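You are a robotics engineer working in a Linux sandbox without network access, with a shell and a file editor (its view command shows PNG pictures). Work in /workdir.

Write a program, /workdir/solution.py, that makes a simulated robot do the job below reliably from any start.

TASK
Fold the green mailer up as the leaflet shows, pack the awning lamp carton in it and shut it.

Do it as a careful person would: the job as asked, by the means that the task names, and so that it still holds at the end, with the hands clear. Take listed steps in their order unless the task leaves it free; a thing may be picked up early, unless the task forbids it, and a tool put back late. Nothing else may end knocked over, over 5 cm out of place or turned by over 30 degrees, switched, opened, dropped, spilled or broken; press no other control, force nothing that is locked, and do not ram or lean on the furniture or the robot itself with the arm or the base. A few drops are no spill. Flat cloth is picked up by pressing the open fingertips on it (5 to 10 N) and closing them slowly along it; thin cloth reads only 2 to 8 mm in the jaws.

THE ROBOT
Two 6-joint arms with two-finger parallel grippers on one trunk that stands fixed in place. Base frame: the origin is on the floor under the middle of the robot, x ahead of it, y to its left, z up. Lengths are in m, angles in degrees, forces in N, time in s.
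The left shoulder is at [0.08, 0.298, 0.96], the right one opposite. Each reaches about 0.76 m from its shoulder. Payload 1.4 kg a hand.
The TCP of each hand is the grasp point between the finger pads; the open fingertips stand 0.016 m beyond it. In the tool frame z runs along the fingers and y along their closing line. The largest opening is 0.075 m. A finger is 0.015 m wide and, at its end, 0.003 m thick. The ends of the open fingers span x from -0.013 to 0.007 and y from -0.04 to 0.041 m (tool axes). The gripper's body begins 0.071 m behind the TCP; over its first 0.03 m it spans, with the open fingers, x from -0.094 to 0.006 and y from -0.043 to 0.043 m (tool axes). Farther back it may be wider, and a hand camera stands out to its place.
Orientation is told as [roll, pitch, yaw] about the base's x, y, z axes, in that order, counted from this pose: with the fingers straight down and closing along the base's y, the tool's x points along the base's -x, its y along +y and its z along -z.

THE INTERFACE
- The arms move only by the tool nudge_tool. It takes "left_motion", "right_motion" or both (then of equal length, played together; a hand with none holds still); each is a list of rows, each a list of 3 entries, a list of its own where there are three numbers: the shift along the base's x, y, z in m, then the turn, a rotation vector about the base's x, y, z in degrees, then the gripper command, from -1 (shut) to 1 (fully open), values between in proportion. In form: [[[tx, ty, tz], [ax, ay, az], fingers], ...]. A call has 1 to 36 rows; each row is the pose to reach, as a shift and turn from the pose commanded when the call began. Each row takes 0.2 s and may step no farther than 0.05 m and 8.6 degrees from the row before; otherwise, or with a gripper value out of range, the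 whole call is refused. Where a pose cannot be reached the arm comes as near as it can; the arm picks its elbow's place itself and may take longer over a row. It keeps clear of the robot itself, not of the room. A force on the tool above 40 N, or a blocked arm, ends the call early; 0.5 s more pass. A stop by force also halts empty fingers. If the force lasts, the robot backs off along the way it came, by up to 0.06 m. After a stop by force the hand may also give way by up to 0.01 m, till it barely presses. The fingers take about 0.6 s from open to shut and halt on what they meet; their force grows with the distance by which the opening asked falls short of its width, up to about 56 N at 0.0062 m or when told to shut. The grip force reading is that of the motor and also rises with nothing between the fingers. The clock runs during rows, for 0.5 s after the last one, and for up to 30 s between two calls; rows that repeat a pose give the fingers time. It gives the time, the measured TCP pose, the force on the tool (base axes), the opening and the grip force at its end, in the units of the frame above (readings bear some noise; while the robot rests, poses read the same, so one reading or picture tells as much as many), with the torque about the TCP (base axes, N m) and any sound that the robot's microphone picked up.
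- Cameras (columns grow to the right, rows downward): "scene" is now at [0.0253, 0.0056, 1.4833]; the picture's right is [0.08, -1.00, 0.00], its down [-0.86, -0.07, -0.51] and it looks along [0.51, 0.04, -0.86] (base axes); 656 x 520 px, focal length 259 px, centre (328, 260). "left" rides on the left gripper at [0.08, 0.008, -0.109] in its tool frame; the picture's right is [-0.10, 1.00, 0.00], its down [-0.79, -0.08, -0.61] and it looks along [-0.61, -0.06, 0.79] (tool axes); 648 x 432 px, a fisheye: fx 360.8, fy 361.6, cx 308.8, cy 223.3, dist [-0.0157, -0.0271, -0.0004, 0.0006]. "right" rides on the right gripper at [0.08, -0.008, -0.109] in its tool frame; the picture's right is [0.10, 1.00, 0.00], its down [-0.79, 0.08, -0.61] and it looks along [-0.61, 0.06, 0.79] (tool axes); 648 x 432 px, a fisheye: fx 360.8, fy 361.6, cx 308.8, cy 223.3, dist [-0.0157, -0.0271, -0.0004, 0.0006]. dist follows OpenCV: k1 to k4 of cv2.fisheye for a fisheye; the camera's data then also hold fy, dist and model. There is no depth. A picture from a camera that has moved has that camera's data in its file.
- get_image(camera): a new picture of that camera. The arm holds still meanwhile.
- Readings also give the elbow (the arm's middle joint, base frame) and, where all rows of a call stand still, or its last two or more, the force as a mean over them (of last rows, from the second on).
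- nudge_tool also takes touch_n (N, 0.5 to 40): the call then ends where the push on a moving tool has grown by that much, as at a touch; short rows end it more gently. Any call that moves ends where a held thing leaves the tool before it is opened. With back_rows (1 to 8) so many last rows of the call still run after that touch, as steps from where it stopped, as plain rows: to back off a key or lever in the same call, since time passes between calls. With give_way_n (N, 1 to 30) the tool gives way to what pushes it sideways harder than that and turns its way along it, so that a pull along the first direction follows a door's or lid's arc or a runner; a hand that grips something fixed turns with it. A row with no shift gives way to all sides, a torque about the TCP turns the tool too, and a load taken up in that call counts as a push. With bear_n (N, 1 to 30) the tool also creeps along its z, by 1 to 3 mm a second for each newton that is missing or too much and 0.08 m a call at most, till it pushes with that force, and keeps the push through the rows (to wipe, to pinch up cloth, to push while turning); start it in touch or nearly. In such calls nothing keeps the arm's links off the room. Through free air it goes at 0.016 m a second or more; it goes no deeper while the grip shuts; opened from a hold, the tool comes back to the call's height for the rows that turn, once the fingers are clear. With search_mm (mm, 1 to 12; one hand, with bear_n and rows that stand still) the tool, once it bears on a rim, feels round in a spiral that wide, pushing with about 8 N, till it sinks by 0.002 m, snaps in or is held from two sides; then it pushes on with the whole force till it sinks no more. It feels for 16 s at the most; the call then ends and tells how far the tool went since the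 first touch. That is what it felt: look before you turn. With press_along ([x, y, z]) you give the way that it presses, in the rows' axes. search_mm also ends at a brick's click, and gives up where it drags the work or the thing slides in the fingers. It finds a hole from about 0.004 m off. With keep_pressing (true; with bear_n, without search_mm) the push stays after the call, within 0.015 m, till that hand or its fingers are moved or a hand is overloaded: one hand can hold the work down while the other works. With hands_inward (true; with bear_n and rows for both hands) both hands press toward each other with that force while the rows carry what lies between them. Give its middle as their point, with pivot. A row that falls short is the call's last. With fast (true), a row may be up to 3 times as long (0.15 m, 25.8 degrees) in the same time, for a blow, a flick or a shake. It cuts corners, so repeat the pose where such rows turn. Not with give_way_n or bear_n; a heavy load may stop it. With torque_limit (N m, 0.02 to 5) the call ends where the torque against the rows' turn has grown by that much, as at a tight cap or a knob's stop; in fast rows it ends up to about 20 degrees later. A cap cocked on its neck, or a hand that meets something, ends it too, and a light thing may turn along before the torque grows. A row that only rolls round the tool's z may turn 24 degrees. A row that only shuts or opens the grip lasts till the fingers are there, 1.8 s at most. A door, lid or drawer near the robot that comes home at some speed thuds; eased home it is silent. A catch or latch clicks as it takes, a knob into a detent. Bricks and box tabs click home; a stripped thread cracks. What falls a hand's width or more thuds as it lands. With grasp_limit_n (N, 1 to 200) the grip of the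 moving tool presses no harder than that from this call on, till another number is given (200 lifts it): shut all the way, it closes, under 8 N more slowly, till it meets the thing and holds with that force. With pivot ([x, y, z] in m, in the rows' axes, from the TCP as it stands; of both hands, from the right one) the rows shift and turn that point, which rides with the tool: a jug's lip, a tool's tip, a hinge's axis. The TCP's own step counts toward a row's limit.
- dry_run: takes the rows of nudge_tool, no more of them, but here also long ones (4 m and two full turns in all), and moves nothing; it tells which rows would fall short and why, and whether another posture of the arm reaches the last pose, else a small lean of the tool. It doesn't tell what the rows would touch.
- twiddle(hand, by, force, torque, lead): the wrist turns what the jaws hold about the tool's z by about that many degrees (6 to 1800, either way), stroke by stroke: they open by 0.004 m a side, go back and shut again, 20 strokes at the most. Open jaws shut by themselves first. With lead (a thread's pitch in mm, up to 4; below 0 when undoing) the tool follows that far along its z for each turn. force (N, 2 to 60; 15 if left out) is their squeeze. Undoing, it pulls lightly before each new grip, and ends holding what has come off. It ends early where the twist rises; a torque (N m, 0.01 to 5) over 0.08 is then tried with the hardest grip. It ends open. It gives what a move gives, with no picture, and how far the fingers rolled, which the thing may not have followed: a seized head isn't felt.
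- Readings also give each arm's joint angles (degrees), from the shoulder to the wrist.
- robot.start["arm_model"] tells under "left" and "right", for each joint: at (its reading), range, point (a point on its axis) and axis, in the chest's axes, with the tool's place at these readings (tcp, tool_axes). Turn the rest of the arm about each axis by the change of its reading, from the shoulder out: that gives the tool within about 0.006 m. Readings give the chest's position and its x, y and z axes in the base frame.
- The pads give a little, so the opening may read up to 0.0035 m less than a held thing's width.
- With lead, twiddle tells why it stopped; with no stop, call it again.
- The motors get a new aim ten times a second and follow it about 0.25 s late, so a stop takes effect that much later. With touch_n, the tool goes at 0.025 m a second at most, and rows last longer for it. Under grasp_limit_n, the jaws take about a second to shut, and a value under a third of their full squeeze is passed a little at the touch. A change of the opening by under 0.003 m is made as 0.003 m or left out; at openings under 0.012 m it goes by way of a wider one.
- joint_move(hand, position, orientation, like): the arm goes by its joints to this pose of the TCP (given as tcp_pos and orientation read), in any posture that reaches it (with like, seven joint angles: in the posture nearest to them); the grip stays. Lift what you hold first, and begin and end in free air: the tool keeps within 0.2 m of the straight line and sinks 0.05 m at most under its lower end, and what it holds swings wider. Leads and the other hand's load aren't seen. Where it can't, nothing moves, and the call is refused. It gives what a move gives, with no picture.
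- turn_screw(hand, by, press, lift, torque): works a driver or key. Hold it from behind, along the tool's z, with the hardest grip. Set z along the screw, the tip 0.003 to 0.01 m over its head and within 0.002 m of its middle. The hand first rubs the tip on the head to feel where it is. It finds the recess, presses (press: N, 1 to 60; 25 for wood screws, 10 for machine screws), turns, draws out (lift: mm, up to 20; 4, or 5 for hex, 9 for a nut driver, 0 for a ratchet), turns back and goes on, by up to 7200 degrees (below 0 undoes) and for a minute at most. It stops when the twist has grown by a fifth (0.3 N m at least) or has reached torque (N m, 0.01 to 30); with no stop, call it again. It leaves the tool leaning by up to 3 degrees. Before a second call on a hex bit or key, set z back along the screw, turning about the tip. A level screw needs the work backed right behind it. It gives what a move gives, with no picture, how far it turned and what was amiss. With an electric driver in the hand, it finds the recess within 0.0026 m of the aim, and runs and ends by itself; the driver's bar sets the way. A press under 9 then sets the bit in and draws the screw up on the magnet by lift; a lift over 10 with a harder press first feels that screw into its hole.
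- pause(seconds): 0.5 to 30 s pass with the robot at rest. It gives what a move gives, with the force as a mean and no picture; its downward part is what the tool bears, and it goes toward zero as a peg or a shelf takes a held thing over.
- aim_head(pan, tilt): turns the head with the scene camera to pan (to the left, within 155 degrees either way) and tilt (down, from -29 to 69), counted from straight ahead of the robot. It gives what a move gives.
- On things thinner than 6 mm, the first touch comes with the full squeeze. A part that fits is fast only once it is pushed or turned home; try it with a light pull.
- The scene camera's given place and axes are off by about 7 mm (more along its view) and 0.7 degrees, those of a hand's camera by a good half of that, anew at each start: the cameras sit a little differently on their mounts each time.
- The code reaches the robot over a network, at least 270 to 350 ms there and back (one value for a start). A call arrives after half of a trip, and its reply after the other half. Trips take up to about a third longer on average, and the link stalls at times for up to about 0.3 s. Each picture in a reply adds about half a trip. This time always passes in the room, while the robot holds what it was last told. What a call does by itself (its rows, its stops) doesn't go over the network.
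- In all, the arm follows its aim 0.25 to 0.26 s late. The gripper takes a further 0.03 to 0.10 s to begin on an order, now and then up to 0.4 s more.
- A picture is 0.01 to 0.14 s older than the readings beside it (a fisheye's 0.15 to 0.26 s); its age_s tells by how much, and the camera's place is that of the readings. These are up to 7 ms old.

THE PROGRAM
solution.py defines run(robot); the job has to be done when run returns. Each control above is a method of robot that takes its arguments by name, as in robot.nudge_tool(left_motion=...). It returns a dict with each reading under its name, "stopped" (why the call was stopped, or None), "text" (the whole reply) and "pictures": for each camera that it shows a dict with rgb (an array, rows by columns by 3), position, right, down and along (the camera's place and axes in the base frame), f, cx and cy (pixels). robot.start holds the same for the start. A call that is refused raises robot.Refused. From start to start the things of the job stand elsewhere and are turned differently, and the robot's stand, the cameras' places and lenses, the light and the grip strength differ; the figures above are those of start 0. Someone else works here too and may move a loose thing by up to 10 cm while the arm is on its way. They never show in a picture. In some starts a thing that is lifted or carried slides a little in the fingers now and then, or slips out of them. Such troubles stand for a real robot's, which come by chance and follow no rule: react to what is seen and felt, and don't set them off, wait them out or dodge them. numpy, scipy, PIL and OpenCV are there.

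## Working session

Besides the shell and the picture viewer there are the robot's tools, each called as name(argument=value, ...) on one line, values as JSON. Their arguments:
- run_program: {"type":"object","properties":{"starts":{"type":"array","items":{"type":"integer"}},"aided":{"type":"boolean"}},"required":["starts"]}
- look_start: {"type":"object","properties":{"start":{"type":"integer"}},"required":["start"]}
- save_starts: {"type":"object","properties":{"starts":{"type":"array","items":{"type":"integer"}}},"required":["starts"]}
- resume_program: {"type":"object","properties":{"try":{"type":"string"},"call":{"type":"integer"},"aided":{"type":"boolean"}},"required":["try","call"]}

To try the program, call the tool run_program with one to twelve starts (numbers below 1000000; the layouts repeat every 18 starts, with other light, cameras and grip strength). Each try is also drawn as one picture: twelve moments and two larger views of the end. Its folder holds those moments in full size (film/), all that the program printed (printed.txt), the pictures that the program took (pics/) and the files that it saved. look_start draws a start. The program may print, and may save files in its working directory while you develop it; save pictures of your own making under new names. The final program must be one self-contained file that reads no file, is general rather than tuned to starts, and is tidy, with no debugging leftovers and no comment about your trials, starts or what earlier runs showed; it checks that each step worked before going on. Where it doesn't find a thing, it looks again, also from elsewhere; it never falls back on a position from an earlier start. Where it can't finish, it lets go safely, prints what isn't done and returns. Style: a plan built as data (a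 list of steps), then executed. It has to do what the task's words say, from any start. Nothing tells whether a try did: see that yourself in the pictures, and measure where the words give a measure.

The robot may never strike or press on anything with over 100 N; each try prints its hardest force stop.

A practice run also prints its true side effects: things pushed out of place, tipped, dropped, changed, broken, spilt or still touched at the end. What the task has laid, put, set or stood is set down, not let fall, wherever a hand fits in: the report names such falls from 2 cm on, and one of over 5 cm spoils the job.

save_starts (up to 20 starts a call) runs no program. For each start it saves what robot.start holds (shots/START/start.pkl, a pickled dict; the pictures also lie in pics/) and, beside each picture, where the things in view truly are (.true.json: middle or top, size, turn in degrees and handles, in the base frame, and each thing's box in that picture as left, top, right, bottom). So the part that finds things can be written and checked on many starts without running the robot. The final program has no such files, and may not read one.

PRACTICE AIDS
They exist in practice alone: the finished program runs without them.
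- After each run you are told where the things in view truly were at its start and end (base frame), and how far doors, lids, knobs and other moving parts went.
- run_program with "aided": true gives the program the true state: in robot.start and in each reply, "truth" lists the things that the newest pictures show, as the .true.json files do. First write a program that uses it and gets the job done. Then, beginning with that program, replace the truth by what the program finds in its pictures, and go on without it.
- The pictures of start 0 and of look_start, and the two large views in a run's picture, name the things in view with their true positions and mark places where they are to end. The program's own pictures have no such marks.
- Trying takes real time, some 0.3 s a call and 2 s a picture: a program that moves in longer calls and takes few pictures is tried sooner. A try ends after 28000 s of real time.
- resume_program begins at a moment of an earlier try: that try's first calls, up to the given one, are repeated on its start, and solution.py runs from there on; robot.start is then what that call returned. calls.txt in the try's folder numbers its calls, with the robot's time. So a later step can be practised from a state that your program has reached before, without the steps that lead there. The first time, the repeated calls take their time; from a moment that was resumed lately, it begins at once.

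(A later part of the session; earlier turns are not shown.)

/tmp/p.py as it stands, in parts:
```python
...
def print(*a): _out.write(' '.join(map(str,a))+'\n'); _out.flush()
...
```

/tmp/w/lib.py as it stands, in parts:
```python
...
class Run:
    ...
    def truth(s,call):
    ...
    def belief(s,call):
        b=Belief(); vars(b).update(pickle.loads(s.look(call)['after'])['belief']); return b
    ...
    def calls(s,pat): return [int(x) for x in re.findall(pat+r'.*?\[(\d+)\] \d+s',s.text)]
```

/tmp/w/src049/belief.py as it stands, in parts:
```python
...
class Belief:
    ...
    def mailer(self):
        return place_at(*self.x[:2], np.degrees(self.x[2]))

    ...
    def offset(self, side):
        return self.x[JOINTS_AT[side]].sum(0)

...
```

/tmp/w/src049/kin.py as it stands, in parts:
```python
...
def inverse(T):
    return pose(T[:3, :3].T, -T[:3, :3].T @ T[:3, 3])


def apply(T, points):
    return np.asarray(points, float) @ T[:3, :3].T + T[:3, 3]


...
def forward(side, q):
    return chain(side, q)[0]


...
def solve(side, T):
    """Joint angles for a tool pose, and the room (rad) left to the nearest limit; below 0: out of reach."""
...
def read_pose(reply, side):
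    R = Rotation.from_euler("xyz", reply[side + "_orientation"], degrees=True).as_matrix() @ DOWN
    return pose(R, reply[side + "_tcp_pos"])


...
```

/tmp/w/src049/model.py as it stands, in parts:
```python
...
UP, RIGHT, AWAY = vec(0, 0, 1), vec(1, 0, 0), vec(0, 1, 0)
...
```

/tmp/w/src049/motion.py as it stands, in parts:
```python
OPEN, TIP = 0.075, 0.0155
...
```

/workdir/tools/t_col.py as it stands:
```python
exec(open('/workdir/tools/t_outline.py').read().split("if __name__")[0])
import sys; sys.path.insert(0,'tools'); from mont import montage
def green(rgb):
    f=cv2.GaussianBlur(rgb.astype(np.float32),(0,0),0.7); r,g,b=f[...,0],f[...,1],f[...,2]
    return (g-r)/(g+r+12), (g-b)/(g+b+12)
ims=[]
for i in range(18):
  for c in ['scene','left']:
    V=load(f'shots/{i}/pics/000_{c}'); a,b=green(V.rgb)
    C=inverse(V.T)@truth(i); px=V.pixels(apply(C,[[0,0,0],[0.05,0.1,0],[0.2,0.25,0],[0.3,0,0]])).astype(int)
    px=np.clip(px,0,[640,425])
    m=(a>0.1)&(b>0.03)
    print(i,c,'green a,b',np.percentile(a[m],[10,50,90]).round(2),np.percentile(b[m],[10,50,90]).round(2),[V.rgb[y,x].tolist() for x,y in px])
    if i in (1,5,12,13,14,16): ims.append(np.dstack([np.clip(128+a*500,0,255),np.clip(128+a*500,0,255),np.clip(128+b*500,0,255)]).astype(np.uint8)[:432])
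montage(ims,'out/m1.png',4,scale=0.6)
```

```bash
cd /workdir; cat > /tmp/w/t_rf.py <<'E'
exec(open('/tmp/w/lib.py').read())
for n in sys.argv[1:]:
    R=Run(n); c=R.calls('  started')[4] if 0 else [k for k in R.calls('  started') if k>R.calls('== raise_front')[0]][0]; side='right' if n[-3:]!='217' else 'left'
    print(n)
    for k in (c-6,c-1,c,c+1):
        e=R.log[k]; r=e['r']; want,off,push=e['want'][side]; q=solve(side,read_pose(r,side))[0]; B=R.belief(k).mailer()
        W=inverse(B)@forward(side,want+off); M=inverse(B)@forward(side,q+off)
        print(k,'q',np.degrees(q).round(),'want-q',np.degrees(want-q),'tip w',(apply(W,TIP*UP)*1e3).round(),'m',(apply(M,TIP*UP)*1e3).round(),'z',(M[:3,2]*100).round(),'push',B[:3,:3].T@push,'F',B[:3,:3].T@np.array(r[side+'_wrist_force']),f"f{R.truth(k)[1]['front']:.0f}")
    print('  offs',np.degrees(off),np.degrees(R.belief(c).offset('left')))
E
python3 /tmp/w/t_rf.py 049_start224 046_start188 048_start206 045_start170 049_start229 049_start216 | cut -c1-230; ls runs/049_start224/film
```

```text
049_start224
182 q [ 71.  57. -19. -67.  -1. -31.] want-q [-0.2  0.3 -0.7 -1.3  1.   0.2] tip w [  -0. -118.    3.] m [   5. -127.    0.] z [-33.  21. -92.] push [ 0.   2.5 -4. ] F [ 2.5 -4.9  6.8] f1
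187 q [ 71.  57. -19. -67.  -1. -31.] want-q [-0.1  0.3 -0.6 -1.4  1.1  0.2] tip w [  -0. -118.    3.] m [   5. -126.    0.] z [-33.  21. -92.] push [ 0.   2.5 -4. ] F [ 2.2 -6.2  6.5] f9
188 q [ 70.  54. -15. -70.  -2. -33.] want-q [-0.3 -2.5  0.3 -1.6  1.8 -0.3] tip w [  -0. -105.   37.] m [   7. -120.   12.] z [-37.  22. -90.] push [-0.3  5.2  1.4] F [-8.2 -2.1 -5.2] f16
189 q [ 69.  50. -11. -74.  -7. -36.] want-q [-1.7 -2.1 -0.1 -4.7  4.6 -1.4] tip w [ -0. -81.  52.] m [   6. -122.   21.] z [-44.  17. -88.] push [-0.   4.5  1. ] F [-1.6 -0.2 -1.5] f19
  offs [-3.3  2.1 -0.9  5.6  2.3 -1.1] [-3.7 -0.3 -0.2 -2.7 -2.5  0.2]
046_start188
181 q [ 69.  51.  -7. -74.  -1. -33.] want-q [-0.1  0.2 -0.8 -0.6  0.5  0.3] tip w [  30. -118.    3.] m [  35. -124.   -0.] z [-33.  22. -92.] push [-0.   2.5 -4. ] F [ 4.7 -6.7  6.8] f0
186 q [ 69.  51.  -7. -74.  -1. -33.] want-q [ 0.   0.2 -0.7 -0.7  0.8  0.4] tip w [  30. -118.    3.] m [  35. -124.   -0.] z [-33.  22. -92.] push [-0.   2.5 -4. ] F [ 3.1 -5.9  6.6] f10
187 q [ 68.  48.  -5. -75.  -3. -35.] want-q [-0.3 -2.2  0.  -1.4  1.6 -0.4] tip w [  30. -103.   37.] m [  37. -116.   15.] z [-37.  22. -90.] push [-0.3  5.2  1.4] F [-8.4 -2.6 -4. ] f20
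188 q [ 66.  45.  -2. -78.  -7. -38.] want-q [-1.7 -2.1  0.4 -5.3  3.9 -1.5] tip w [ 30. -79.  52.] m [  35. -117.   24.] z [-44.  18. -88.] push [0.  4.5 1. ] F [-2.1 -0.1 -0.9] f24
  offs [-3.2  2.3 -1.1  5.3  2.3 -0.9] [-3.4 -0.4  0.2 -3.3 -2.7  0.2]
048_start206
182 q [ 71.  53. -11. -71.   1. -27.] want-q [-0.3  0.2 -0.7 -0.8  1.2  0.1] tip w [  30. -118.    3.] m [  34. -127.   -0.] z [-33.  21. -92.] push [-0.   2.5 -4. ] F [ 1.2 -5.7  6.7] f0
187 q [ 70.  53. -11. -71.   1. -27.] want-q [-0.2  0.2 -0.7 -0.8  1.4  0.1] tip w [  30. -118.    3.] m [  34. -127.   -0.] z [-33.  21. -92.] push [-0.   2.5 -4. ] F [ 1.9 -5.2  6.2] f14
188 q [ 69.  49.  -8. -74.   0. -29.] want-q [-0.3 -1.9  0.2 -1.   1.6 -0.5] tip w [  30. -106.   37.] m [  34. -117.   18.] z [-38.  23. -90.] push [-0.3  5.2  1.4] F [-7.6 -3.5 -4.2] f27
189 q [ 67.  44.  -3. -80.  -1. -33.] want-q [-0.4 -0.5  0.5 -2.9  1.4 -0.5] tip w [ 30. -82.  52.] m [ 34. -94.  44.] z [-46.  26. -85.] push [-0.   4.5  1. ] F [-5.  -3.7  0.2] f59
  offs [-3.4  2.6 -1.7  5.8  2.5 -1.1] [-3.5 -0.2 -0.2 -3.2 -2.9 -0.7]
045_start170
181 q [ 70.  56. -18. -68.  -1. -32.] want-q [-0.1  0.5 -1.3 -0.5  0.8  0.3] tip w [   0. -118.    3.] m [   5. -125.    0.] z [-33.  22. -92.] push [ 0.   2.5 -4. ] F [ 7.  -6.8  5.7] f0
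186 q [ 70.  56. -18. -68.  -1. -32.] want-q [-0.   0.4 -1.1 -0.7  1.2  0.4] tip w [   0. -118.    3.] m [   5. -125.   -0.] z [-33.  21. -92.] push [ 0.   2.5 -4. ] F [ 7.8 -8.   5.8] f12
187 q [ 69.  53. -14. -71.  -2. -34.] want-q [-0.4 -2.  -0.6 -0.7  1.1 -0.2] tip w [   0. -104.   37.] m [   7. -118.   14.] z [-37.  23. -90.] push [-0.3  5.2  1.4] F [-9.9 -2.3 -5.3] f20
188 q [ 68.  50. -11. -74.  -6. -37.] want-q [-1.2 -1.5  0.1 -4.3  2.7 -1.1] tip w [  0. -80.  52.] m [   7. -110.   29.] z [-44.  21. -87.] push [-0.   4.5  1. ] F [-9.1 -4.6 -1.5] f35
  offs [-3.2  2.5 -1.6  5.7  2.3 -1.3] [-3.1 -0.4  0.2 -3.3 -2.7  0. ]
049_start229
180 q [ 68.  47.   4. -82.   9. -31.] want-q [-0.2  0.4 -0.4 -0.1  0.9 -0. ] tip w [  30. -116.    3.] m [  29. -120.    4.] z [-35.  34. -87.] push [ 0.   2.5 -4. ] F [ 3.2 -5.3  7.8] f0
185 q [ 68.  47.   4. -82.   9. -31.] want-q [-0.1  0.4 -0.4 -0.1  0.9 -0. ] tip w [  30. -116.    3.] m [  29. -120.    4.] z [-35.  34. -87.] push [ 0.   2.5 -4. ] F [ 4.3 -5.3  8.1] f18
186 q [ 66.  42.   6. -84.   6. -35.] want-q [ 0.2 -0.7  0.2  0.1  1.5  0. ] tip w [  30. -101.   38.] m [  29. -103.   32.] z [-41.  34. -85.] push [-0.1  5.2  1.7] F [-6.2 -3.6 -2.7] f44
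187 q [ 63.  40.   9. -89.   4. -39.] want-q [ 0.2 -0.8  0.8  0.2 -0.1 -0.1] tip w [ 30. -77.  52.] m [ 28. -73.  50.] z [-48.  37. -79.] push [0.  4.5 1. ] F [-6.4 -0.7 -1.8] f76
  offs [-1.   0.2  1.   2.4  0.8  1.1] [ 0.2 -0.1 -0.   1.7  2.2  0.4]
049_start216
183 q [ 69.  53.  -9. -70.   1. -28.] want-q [ 0.   0.5 -0.7 -0.3  0.5  0.4] tip w [   0. -118.    3.] m [   3. -121.    3.] z [-34.  23. -91.] push [-0.   2.5 -4. ] F [ 3.  -5.1  7.3] f0
188 q [ 69.  53.  -9. -70.   1. -28.] want-q [ 0.1  0.5 -0.7 -0.3  0.8  0.4] tip w [   0. -118.    3.] m [   3. -121.    3.] z [-34.  23. -91.] push [-0.   2.5 -4. ] F [ 4.7 -4.9  7. ] f0
189 q [ 65.  48.  -8. -75.   4. -33.] want-q [ 1.9 -0.6  1.8  2.3 -2.6  1.3] tip w [   0. -100.   37.] m [ -3. -68.  48.] z [-42.  35. -84.] push [-0.3  5.2  1.4] F [-8.3  4.  -2.2] f0
190 q [ 63.  45.  -3. -82.   3. -37.] want-q [ 1.6 -0.4  0.7  2.  -3.2  1.1] tip w [  0. -76.  52.] m [  6. -49.  58.] z [-47.  38. -80.] push [-0.   4.5  1. ] F [-7.   2.7 -1.2] f0
  offs [-2.4  0.2  0.4  1.7  2.2 -0.8] [-2.  -0.1 -0.7 -3.4  1.  -1. ]
00_0s.png
01_35s.png
02_80s.png
03_109s.png
04_157s.png
05_240s.png
06_296s.png
07_334s.png
08_382s.png
09_417s.png
10_463s.png
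11_481s.png
```

```bash
cd /workdir; wc -l src/*.py; grep -n "class Colours" -A60 src/sight.py
```

```text
   183 src/belief.py
    38 src/body.py
    43 src/cam.py
   157 src/carton.py
   382 src/folds.py
   227 src/hands.py
     1 src/head.py
    99 src/job.py
   134 src/kin.py
   171 src/lid.py
   136 src/model.py
   226 src/motion.py
    48 src/mount.py
   206 src/plan.py
   162 src/route.py
   174 src/sight.py
    36 src/table.py
  2423 total
3:class Colours:
4-    """What each pixel of a picture shows. For each shape: `evidence` for or against it and, where its edges are
5-    measured, the pixels that are surely `inside` and `outside` and a `tint` that falls across the edge."""
6-
7-    def __init__(self, rgb):
8-        r, g, b = cv2.split(cv2.GaussianBlur(rgb.astype(np.float32), (0, 0), 0.7))
9-        over_red, over_blue = (g - r) / (g + r + 12), (g - b) / (g + b + 12)
10-        bright = g > 0.72 * np.percentile(g, 98)
11-        yellow = (over_blue + 1.7 * over_red > 0.11) & (over_red < np.where(bright, 0.02, -0.04)) & (r > 70)
12-        yellow &= (r < 247) | (over_blue > 0.19)
13-        olive = (over_red > -0.02) & (over_blue > 0.11) & (over_red <= 0.09) & ~bright & (g > 60)
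14-        green = olive | (over_red > 0.09) & (over_blue > 0.05) & (over_blue > 0.3 * over_red) & (g > 22)
15-        yellow = ndimage.binary_opening(yellow, np.ones((2, 2)))
16-        wood = (over_red < -0.025) & (over_blue > 0.07) & (r > 70) & ~yellow
17-        label = bright & ~(wood | green | yellow) & ndimage.maximum_filter(yellow, 25)
18-        clear = wood | (over_red < 0.06) & (g > 100) & ~yellow & ~olive
19-        green, yellow, wood, label, clear = map(np.float32, (green, yellow, wood, label, clear))
20-        self.wood, self.light = wood, g
21-        self.evidence = {MAILER: green - 0.7 * wood - 0.3 * clear, CARTON: yellow + 0.45 * label - 0.5 * (wood + green)}
22-        self.edges = {MAILER: (green, clear, g - r), CARTON: (yellow + label, wood + green, cv2.GaussianBlur(40 * (yellow + label), (0, 0), 1))}
23-
24-
25-def fill(size, outlines):
26-    mask = np.zeros(size, np.uint8)
27-    for outline in outlines:
28-        cv2.fillPoly(mask, [np.round(np.clip(outline, -3000, 3000) * 8).astype(np.int32)], 1, shift=3)
29-    return mask.astype(np.float32)
30-
31-
32-def silhouette(view, shape, placed):
33-    """Mask of a shape in a picture; its faces are placed in the base frame."""
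34-    rings = [apply(inverse(view.T) @ M, shape.rings[name]) for name, M in placed.items()]
35-    return fill(view.rgb.shape[:2], [view.pixels(ring) for ring in rings if ring[:, 2].max() > 0])
36-
37-
38-CELL, MAP_CORNER, MAP_SIZE = 0.005, vec(-0.1, -1.0), (320, 400)
39-MAP_POINTS = np.dstack([*(np.indices(MAP_SIZE) * CELL + MAP_CORNER[:, None, None]), np.full(MAP_SIZE, TABLE)])
40-
41-
42-def cells(points):
43-    """Column and row of points in a map of the table."""
44-    return (points[..., 1::-1] - MAP_CORNER[::-1]) / CELL
45-
46-
47-def table_map(view, image):
48-    return sample(image, view.pixels(apply(inverse(view.T), MAP_POINTS)))
49-
50-
51-def shadow(eye, shape, placed):
52-    """What a shape hides of the table's map from an eye."""
53-    rings = [apply(M, shape.rings[name]) - eye for name, M in placed.items()]
54-    return fill(MAP_SIZE, [cells(eye + ring * (TABLE - eye[2]) / ring[:, 2:]) for ring in rings])
55-
56-
57-def grown(mask, distance):
58-    return np.float32(cv2.distanceTransform(np.uint8(mask < 0.5), cv2.DIST_L2, 3) * CELL <= distance)
59-
60-
61-def locate(eye, evidence, shape, faces, guess, turns):
62-    """Where a shape fits a map of evidence best, turned from a guess by one of some angles; and the share of it that shows."""
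63-    spectrum, best = np.fft.rfft2(evidence), (-np.inf,)
```

```bash
cd /workdir; cat src/plan.py
```

```text
def survey(job):
    """Finds the things with the head's camera, and learns the cameras' errors from a first look of each hand."""
    for arm in job.arms.values():
        park(job, arm)
    for pan, tilt in ((0, 58), (-25, 54), (25, 54), (0, 42), (0, 68)):
        job.note(job.robot.aim_head(pan=pan, tilt=tilt))
        view = job.view()
        mailer, seen = search(view, table_map(view, view.colours.evidence[MAILER]), MAILER, FLAT, job.box, 180)
        covered = silhouette(view, MAILER, carried(mailer, FLAT))
        if seen > 0.6 and view.colours.wood.mean() > 0.01:
            evidence = Table(view, covered).evidence(view, CARTON)
            carton, seen = search(view, evidence, CARTON, CARTON_FACES, place_at(0.55, 0, 0) @ CARTON_LYING, 90)
        if seen > 0.6:
            break
    expect(seen > 0.6, "the mailer or the carton is not to be seen")
    covered += silhouette(view, CARTON, carried(carton, CARTON_FACES))
    job.table = Table(view, covered)
    job.put(MAILER_AT, mailer, 0.03)
    job.put(CARTON_AT, carton, 0.03)
    job.belief.absorb(view)
    job.recall()
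    for arm in job.arms.values():
        stand_by(job, arm)
        job.look(arm)
    job.belief.set_camera(view)
    job.table = Table(view, covered)


# Where the hands work beside the blank, and where the table must bear it and the fingers.
HAND_SPOTS = np.array([(u, v, 0) for u, v in both_halves([(END_U, 0), (0.17, 0.093)])])
BORNE = np.array([(u, v, 0) for u, v in both_halves([(END_U + 0.012, 0), (0.05, -LID_V - 0.012)])])


def from_work(job, points):
    """How far points lie outside the room that the work needs, from where the blank is to where it is folded up."""
    points, places = points * (1, 1, 0) + TABLE * UP, [job.box, *job.places]
    passed = [blend(places[0], places[1], 0.5), *places]
    local = np.vstack([apply(inverse(T), points) for T in passed])
    spots = np.vstack([apply(T, HAND_SPOTS) for T in job.places])
    return min(MAILER.clearance(FLAT, local).min() - 0.03, np.linalg.norm(points[:, None] - spots, axis=2).min() - 0.1)


def work_places(job, side):
    """For the arm of one side as the nearer one: how poor the best places for the work are; where the blank can lie flat;
    and where it is folded up once its lid is off the table."""
    table, s = job.table, MIRROR[side]
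    raised = np.vstack([apply(M, MAILER.rings[name]) for name, M in fold({"back": 36}).items()])
    blank = np.vstack([MAILER.points[::3], HAND_SPOTS * 1.08])
    options = sorted((((x - 0.41) / 0.03) ** 2 + ((y - 0.17) / 0.04) ** 2 + (turn_by / 12) ** 2, x, -s * y, turn_by - 90)
                     for x in np.arange(0.41, 0.5, 0.01) for y in np.arange(0.09, 0.26, 0.01) for turn_by in range(-25, 26, 5))
    best = np.inf, None, None
    for cost, *where in options:
        if cost > best[0]:
            break
        T = place_at(*where)
        nearer = [T @ pose(p=-d * AWAY) for d in np.arange(0.04 if table.from_edge(apply(T, -0.1 * AWAY[None])) > 0.02 else 0, 0.116, 0.005)]
        flat = next((F for F in nearer if table.from_leaflet(apply(F, MAILER.rings["flap"])).min() > 0.008), nearer[-1])
        lacking = vec(0.015 - min(table.from_others(apply(P, blank)) for P in (T, flat)), 0.015 - table.from_leaflet(apply(T, raised)).min(),
                      0.012 - table.from_edge(apply(T, BORNE)), 0.012 - table.from_edge(apply(flat, BORNE[[0, 3]])))
        cost += np.sum((np.maximum(lacking, 0) / 0.003) ** 2)
        if cost < best[0]:
            best = cost, flat, T
    return best[0] + ((best[2][1, 3] - job.box[1, 3]) / 0.15) ** 2, *best[1:]


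class Step:
    """An action of one arm. A step with a goal is left out while that holds, and is checked by a look afterward."""

    def __init__(self, action, arm, *arguments, goal=None, tries=2):
        self.action, self.arm, self.arguments, self.goal, self.tries = action, arm, arguments, goal, tries


def make_plan(job):
    """The stages of the job, each with its steps. The near arm is the one on whose side the mailer is folded."""
    places = {side: work_places(job, side) for side in SIDES}
    near = job.arms[min(SIDES, key=lambda side: places[side][0])]
    far, s = job.other(near), MIRROR[near.side]
    job.places = flat, work = places[near.side][1:]
    last = place_at(0.37, -s * 0.14, -90 + s * 18)
    packer = min((near, far), key=lambda arm: np.linalg.norm(arm_base(arm.side) - job.carton[:3, 3]) - 0.15 * (arm is far))
    trace('plan', near.side, packer.side, round(places[near.side][0], 1), [(*T[:2, 3].round(3).tolist(), round(bearing(T))) for T in job.places])

    def bent(name, least):
        return lambda: job.angle[name] > least

    def fixed(name):
        return lambda: name in job.belief.fixed

    def lies_at(T, distance=0.025, degrees=6):
        return lambda: close_to(job.box, T, distance, degrees)

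    def moved(arm, T, press):
        return Step(move_box, arm, T, press, goal=lambda: lies_at(T)() and arm.holding)

    def started(side, name):
        return Step(pry, near, f"{side} {name}", goal=bent(f"{side} {name}", 7), tries=4)

    def locked(arm, clicks):
        return Step(lock_wall, arm, clicks, goal=fixed(arm.side + " inner"))

    def back_ear(arm, u):
        return [started(arm.side, "back ear"), Step(stand_by, arm), Step(hold_blank, job.other(arm), u, 0.05),
                Step(fold_back_ear, arm, goal=bent(arm.side + " back ear", 72)), Step(stand_by, job.other(arm))]

    def front_ear(arm):
        return [front_held(job.other(arm)), Step(fold_front_ear, arm, goal=bent(arm.side + " front ear", 68)),
                Step(fold_outer_wall, arm, goal=bent(arm.side + " outer", 30), tries=3), Step(stand_by, arm)]

    def front_held(arm):
        return Step(hold_front, arm, goal=lambda: arm.holding and gripping(arm))

    cleared = Step(set_aside, packer, goal=lambda: from_work(job, apply(job.carton, CARTON_POINTS)) > 0, tries=4)
    laid_out = [cleared, Step(park, far), started(near.side, "back ear"), Step(drag, near, near.side + " back ear", flat, goal=lies_at(flat))]
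    return [
        ("lay the blank out and start its side panels",
         [*laid_out, started(near.side, "inner"), started(far.side, "back ear"), started(far.side, "inner")]),
        ("crease the near back ear", back_ear(near, 0.03)),
        ("crease the far back ear", back_ear(far, 0.02)),
        ("raise the back wall",
         [Step(hold_blank, far, 0.05, -0.03), Step(raise_back, near, 0, goal=bent("back", 15)),
          Step(raise_back, near, 30, goal=bent("back", 31)), Step(let_go, far), Step(park, far)]),
        ("draw the blank to the work place",
         [cleared, started(near.side, "inner"), Step(drag, near, near.side + " inner", work, goal=lies_at(work, 0.02, 5)),
          Step(flatten, near, near.side + " inner")]),
        ("raise the front wall", [Step(raise_front, far, goal=bent("front", 68), tries=1), Step(stand_by, far)]),
        ("fold the far front ear in", [*front_ear(far), Step(release_front, near), Step(stand_by, near)]),
        ("fold the near front ear in", front_ear(near)[:-1]),
        ("roll the far side wall in",
         [front_held(far), Step(stand_back, near), Step(set_front, far, tries=1), locked(far, 2),
          Step(unpinch, near)]),
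        ("roll the near side wall in",
         [Step(take_wall, far, goal=lambda: gripping(far)), locked(near, 4), Step(unpinch, near), Step(press_top, near), Step(stand_by, near)]),
        ("fold the near wing",
         [moved(far, place_at(0.39, -s * 0.17, -90 - s * 24), 3), Step(unpinch, far), Step(press_top, far), Step(hold_box, far, {"lid": 2, near.side + " wing": 120}),
          Step(fold_wing, near, 0.5, goal=fixed(near.side + " wing"), tries=3), Step(stand_by, far)]),
        ("fold the tuck flap and the far wing",
         [moved(near, last, 11), Step(fold_flap, far, goal=bent("flap", 30)),
          Step(fold_wing, far, 1, 26, goal=fixed(far.side + " wing"), tries=4), Step(stand_by, far), Step(unpinch, near), Step(stand_by, near)]),
        ("pack the carton",
         [Step(fetch_box, near, last, goal=lies_at(last, 0.04, 14)), Step(pack, packer, goal=lambda: not job.belief.carton_on_table, tries=5)]),
        ("shut the lid", [Step(close_lid, near, goal=bent("lid", 75), tries=1), Step(press_lid, near, goal=lambda: job.lid_home and bent("lid", 75)())]),
    ]


def do_step(job, step):
    for job.attempt in range(step.tries):
        if step.goal and step.goal():
            return
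        trace('==', step.action.__name__, step.arm.side[0], *[a for a in step.arguments if isinstance(a, str)])
        try:
            step.action(job, step.arm, *step.arguments)
            if not step.goal:
                return
        except Failed as failure:
            print(f"{step.action.__name__}: {failure}")
            withdraw(job, step.arm)
            job.belief.take_back()
        job.look(step.arm)
    expect(step.goal and step.goal(), f"{step.action.__name__} has not worked")


def recover(job):
    """Frees both hands and looks at the mailer anew."""
    for arm in job.arms.values():
        withdraw(job, arm)
    if "back" not in job.belief.fixed:
        job.bend({"back": min(job.angle["back"], rest_after(85))}, 5, surely=True)
    job.look()
    for arm in job.arms.values():
        try:
            stand_by(job, arm)
        except Failed:
            withdraw(job, arm)
    job.belief.question(name for name in CREASES if "top" not in name)
    job.look(*job.arms.values())


def do_stage(job, title, stage, rounds=3):
    """Tells whether a stage got done; after a failure it is begun again with free hands."""
    for _ in range(rounds):
        try:
            for step in stage:
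                do_step(job, step)
            return True
        except Failed as failure:
            print(f"{title}: {failure}")
            recover(job)
    return False


def run(robot):
    job = Job(robot)
    try:
        survey(job)
        plan = make_plan(job)
        while plan and do_stage(job, *plan[0]):
            plan.pop(0)
        print("Not done: " + "; ".join(title for title, _ in plan) if plan else "The mailer is folded, packed and shut.")
        for arm in job.arms.values():
            park(job, arm)
    except (Failed, robot.Refused) as failure:
        print(f"Given up: {failure}")
        for arm in job.arms.values():
            withdraw(job, arm)
```

```bash
cd /workdir; cat /tmp/w/t_sv.py; echo ----; cat /tmp/w/t_col.py; echo ----; cat /tmp/w/t_wb.py
```

```text
import sys; sys.path.insert(0,'/workdir/tools')
from rl import *
import json,glob
G=load('/tmp/p.py'); globals().update({k:v for k,v in G.items() if k not in globals()})
ims=[]
for f in sorted(glob.glob(f'/workdir/runs/{sys.argv[1]}/pics/*_scene.png'))[1:6]:
    view=View({**json.load(open(f[:-4]+'.json')),'rgb':cv2.imread(f)[:,:,::-1]})
    mailer,seen=search(view,table_map(view,view.colours.evidence[MAILER]),MAILER,FLAT,place_at(.35,0,-90),180)
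    covered=silhouette(view,MAILER,carried(mailer,FLAT)); t=Table(view,covered)
    carton,s2=search(view,t.evidence(view,CARTON),CARTON,CARTON_FACES,place_at(0.55,0,0)@CARTON_LYING,90)
    print(f[-13:],where(mailer),round(seen,2),round(view.colours.wood.mean(),3),where(carton),round(s2,2),'leaflet',where(t.leaflet))
    c=view.colours; im=np.dstack([c.edges[CARTON][0]*255,c.edges[MAILER][0]*255,c.wood*255]).astype(np.uint8)
    if not ims: cv2.imwrite('/workdir/out/m.png',np.hstack([view.rgb[:,:,::-1],im[:,:,::-1]])); ims=[1]
----
import sys; sys.path.insert(0,'/workdir/tools')
from rl import *
import json,glob,re
G=load('/tmp/p.py'); globals().update({k:v for k,v in G.items() if k not in globals()})
rows=[]
for d in sorted(glob.glob('/workdir/runs/04[2-9]_start*')):
    F=sorted(glob.glob(d+'/pics/*_scene.png'))
    if len(F)<2 or not os.path.exists(d+'/log.pkl'): continue
    f=F[1]; view=View({**json.load(open(f[:-4]+'.json')),'rgb':cv2.imread(f)[:,:,::-1]})
    mailer,seen=search(view,table_map(view,view.colours.evidence[MAILER]),MAILER,FLAT,place_at(.35,0,-90),180)
    if seen<0.5: continue
    covered=silhouette(view,MAILER,carried(mailer,FLAT)); t=Table(view,covered)
    carton,s2=search(view,t.evidence(view,CARTON),CARTON,CARTON_FACES,place_at(0.55,0,0)@CARTON_LYING,90)
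    r,g,b=cv2.split(cv2.GaussianBlur(view.rgb.astype(np.float32),(0,0),0.7)); o_r,o_b=(g-r)/(g+r+12),(g-b)/(g+b+12); y=o_b+1.7*o_r
    top=cv2.erode(silhouette(view,CARTON,{(2,1):carton@CARTON_FACES[2,1]}),np.ones((3,3)))>0
    w=view.colours.wood>0; pts=MAP_POINTS[(t.inside>0.03)&(t.open>0)&(t.bare>0.03)]; px=view.project(pts).round().astype(int); ok=(px>=0).all(1)&(px[:,0]<656)&(px[:,1]<520); m=np.zeros(w.shape,bool); m[px[ok,1],px[ok,0]]=1
    m&=cv2.dilate(covered+silhouette(view,CARTON,carried(carton,CARTON_FACES)),np.ones((9,9)))==0; m&=(o_r<-0.02)
    rows.append((np.median(y[w]),f"{d[-3:]} share {s2:.2f} wood all {np.median(y[w]):+.2f} r{np.median(o_r[w]):+.2f} table {np.median(y[m]):+.2f} 99%{np.percentile(y[m],99.5):+.2f} R{np.median(r[m]):.0f}| top 85% {np.percentile(y[top],85):+.2f} 70% {np.percentile(y[top],70):+.2f} R{np.median(r[top]):.0f} G{np.median(g[top]):.0f}"))
rows.sort(); print(len(rows))
for i,(_,s) in enumerate(rows):
    if i<14 or i>len(rows)-7 or i%8==0 or float(s.split()[2])<0.72: print(s)
----
import glob,cv2,numpy as np,os
def wood(f):
    r,g,b=cv2.split(cv2.GaussianBlur(cv2.imread(f)[::2,::2,::-1].astype(np.float32),(0,0),0.7)); o_r,o_b=(g-r)/(g+r+12),(g-b)/(g+b+12)
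    m=(o_r<-0.025)&(o_b>0.09)&(o_b<0.3)&(r>110)&(r<245)
    return (np.median(o_r[m]),np.median(o_b[m]),m.mean()) if m.mean()>0.002 else (np.nan,np.nan,m.mean())
np.set_printoptions(precision=3,suppress=True,linewidth=170)
for cam in('scene','left','right'):
    A={d.split('/')[1]:wood(d+f'/pics/000_{cam}.png') for d in glob.glob('shots/*')+glob.glob('runs/04[2-9]_start*') if os.path.exists(d+f'/pics/000_{cam}.png')}
    V=np.array([v for v in A.values() if v[2]>0.03]); print(cam,len(V),len(A),'\n',np.nanpercentile(V,[0,2,10,50,90,98,100],axis=0).T)
    print([(k[-4:],round(float(v[0]),2),round(float(v[1]),2),round(float(v[2]),2)) for k,v in A.items() if v[2]>0.03 and(v[0]<-0.125 or v[0]>-0.065 or v[1]<0.13 or v[1]>0.21)])
for run in('049_start216','049_start233','043_start143','049_start217'):
  for cam in('scene','left','right'):
    V=np.array([wood(f) for f in sorted(glob.glob(f'runs/{run}/pics/*_{cam}.png'))[::2]]); V=V[V[:,2]>0.03]; print(run,cam,len(V),*np.nanpercentile(V,[0,10,50,90,100],axis=0).T[:2])
```

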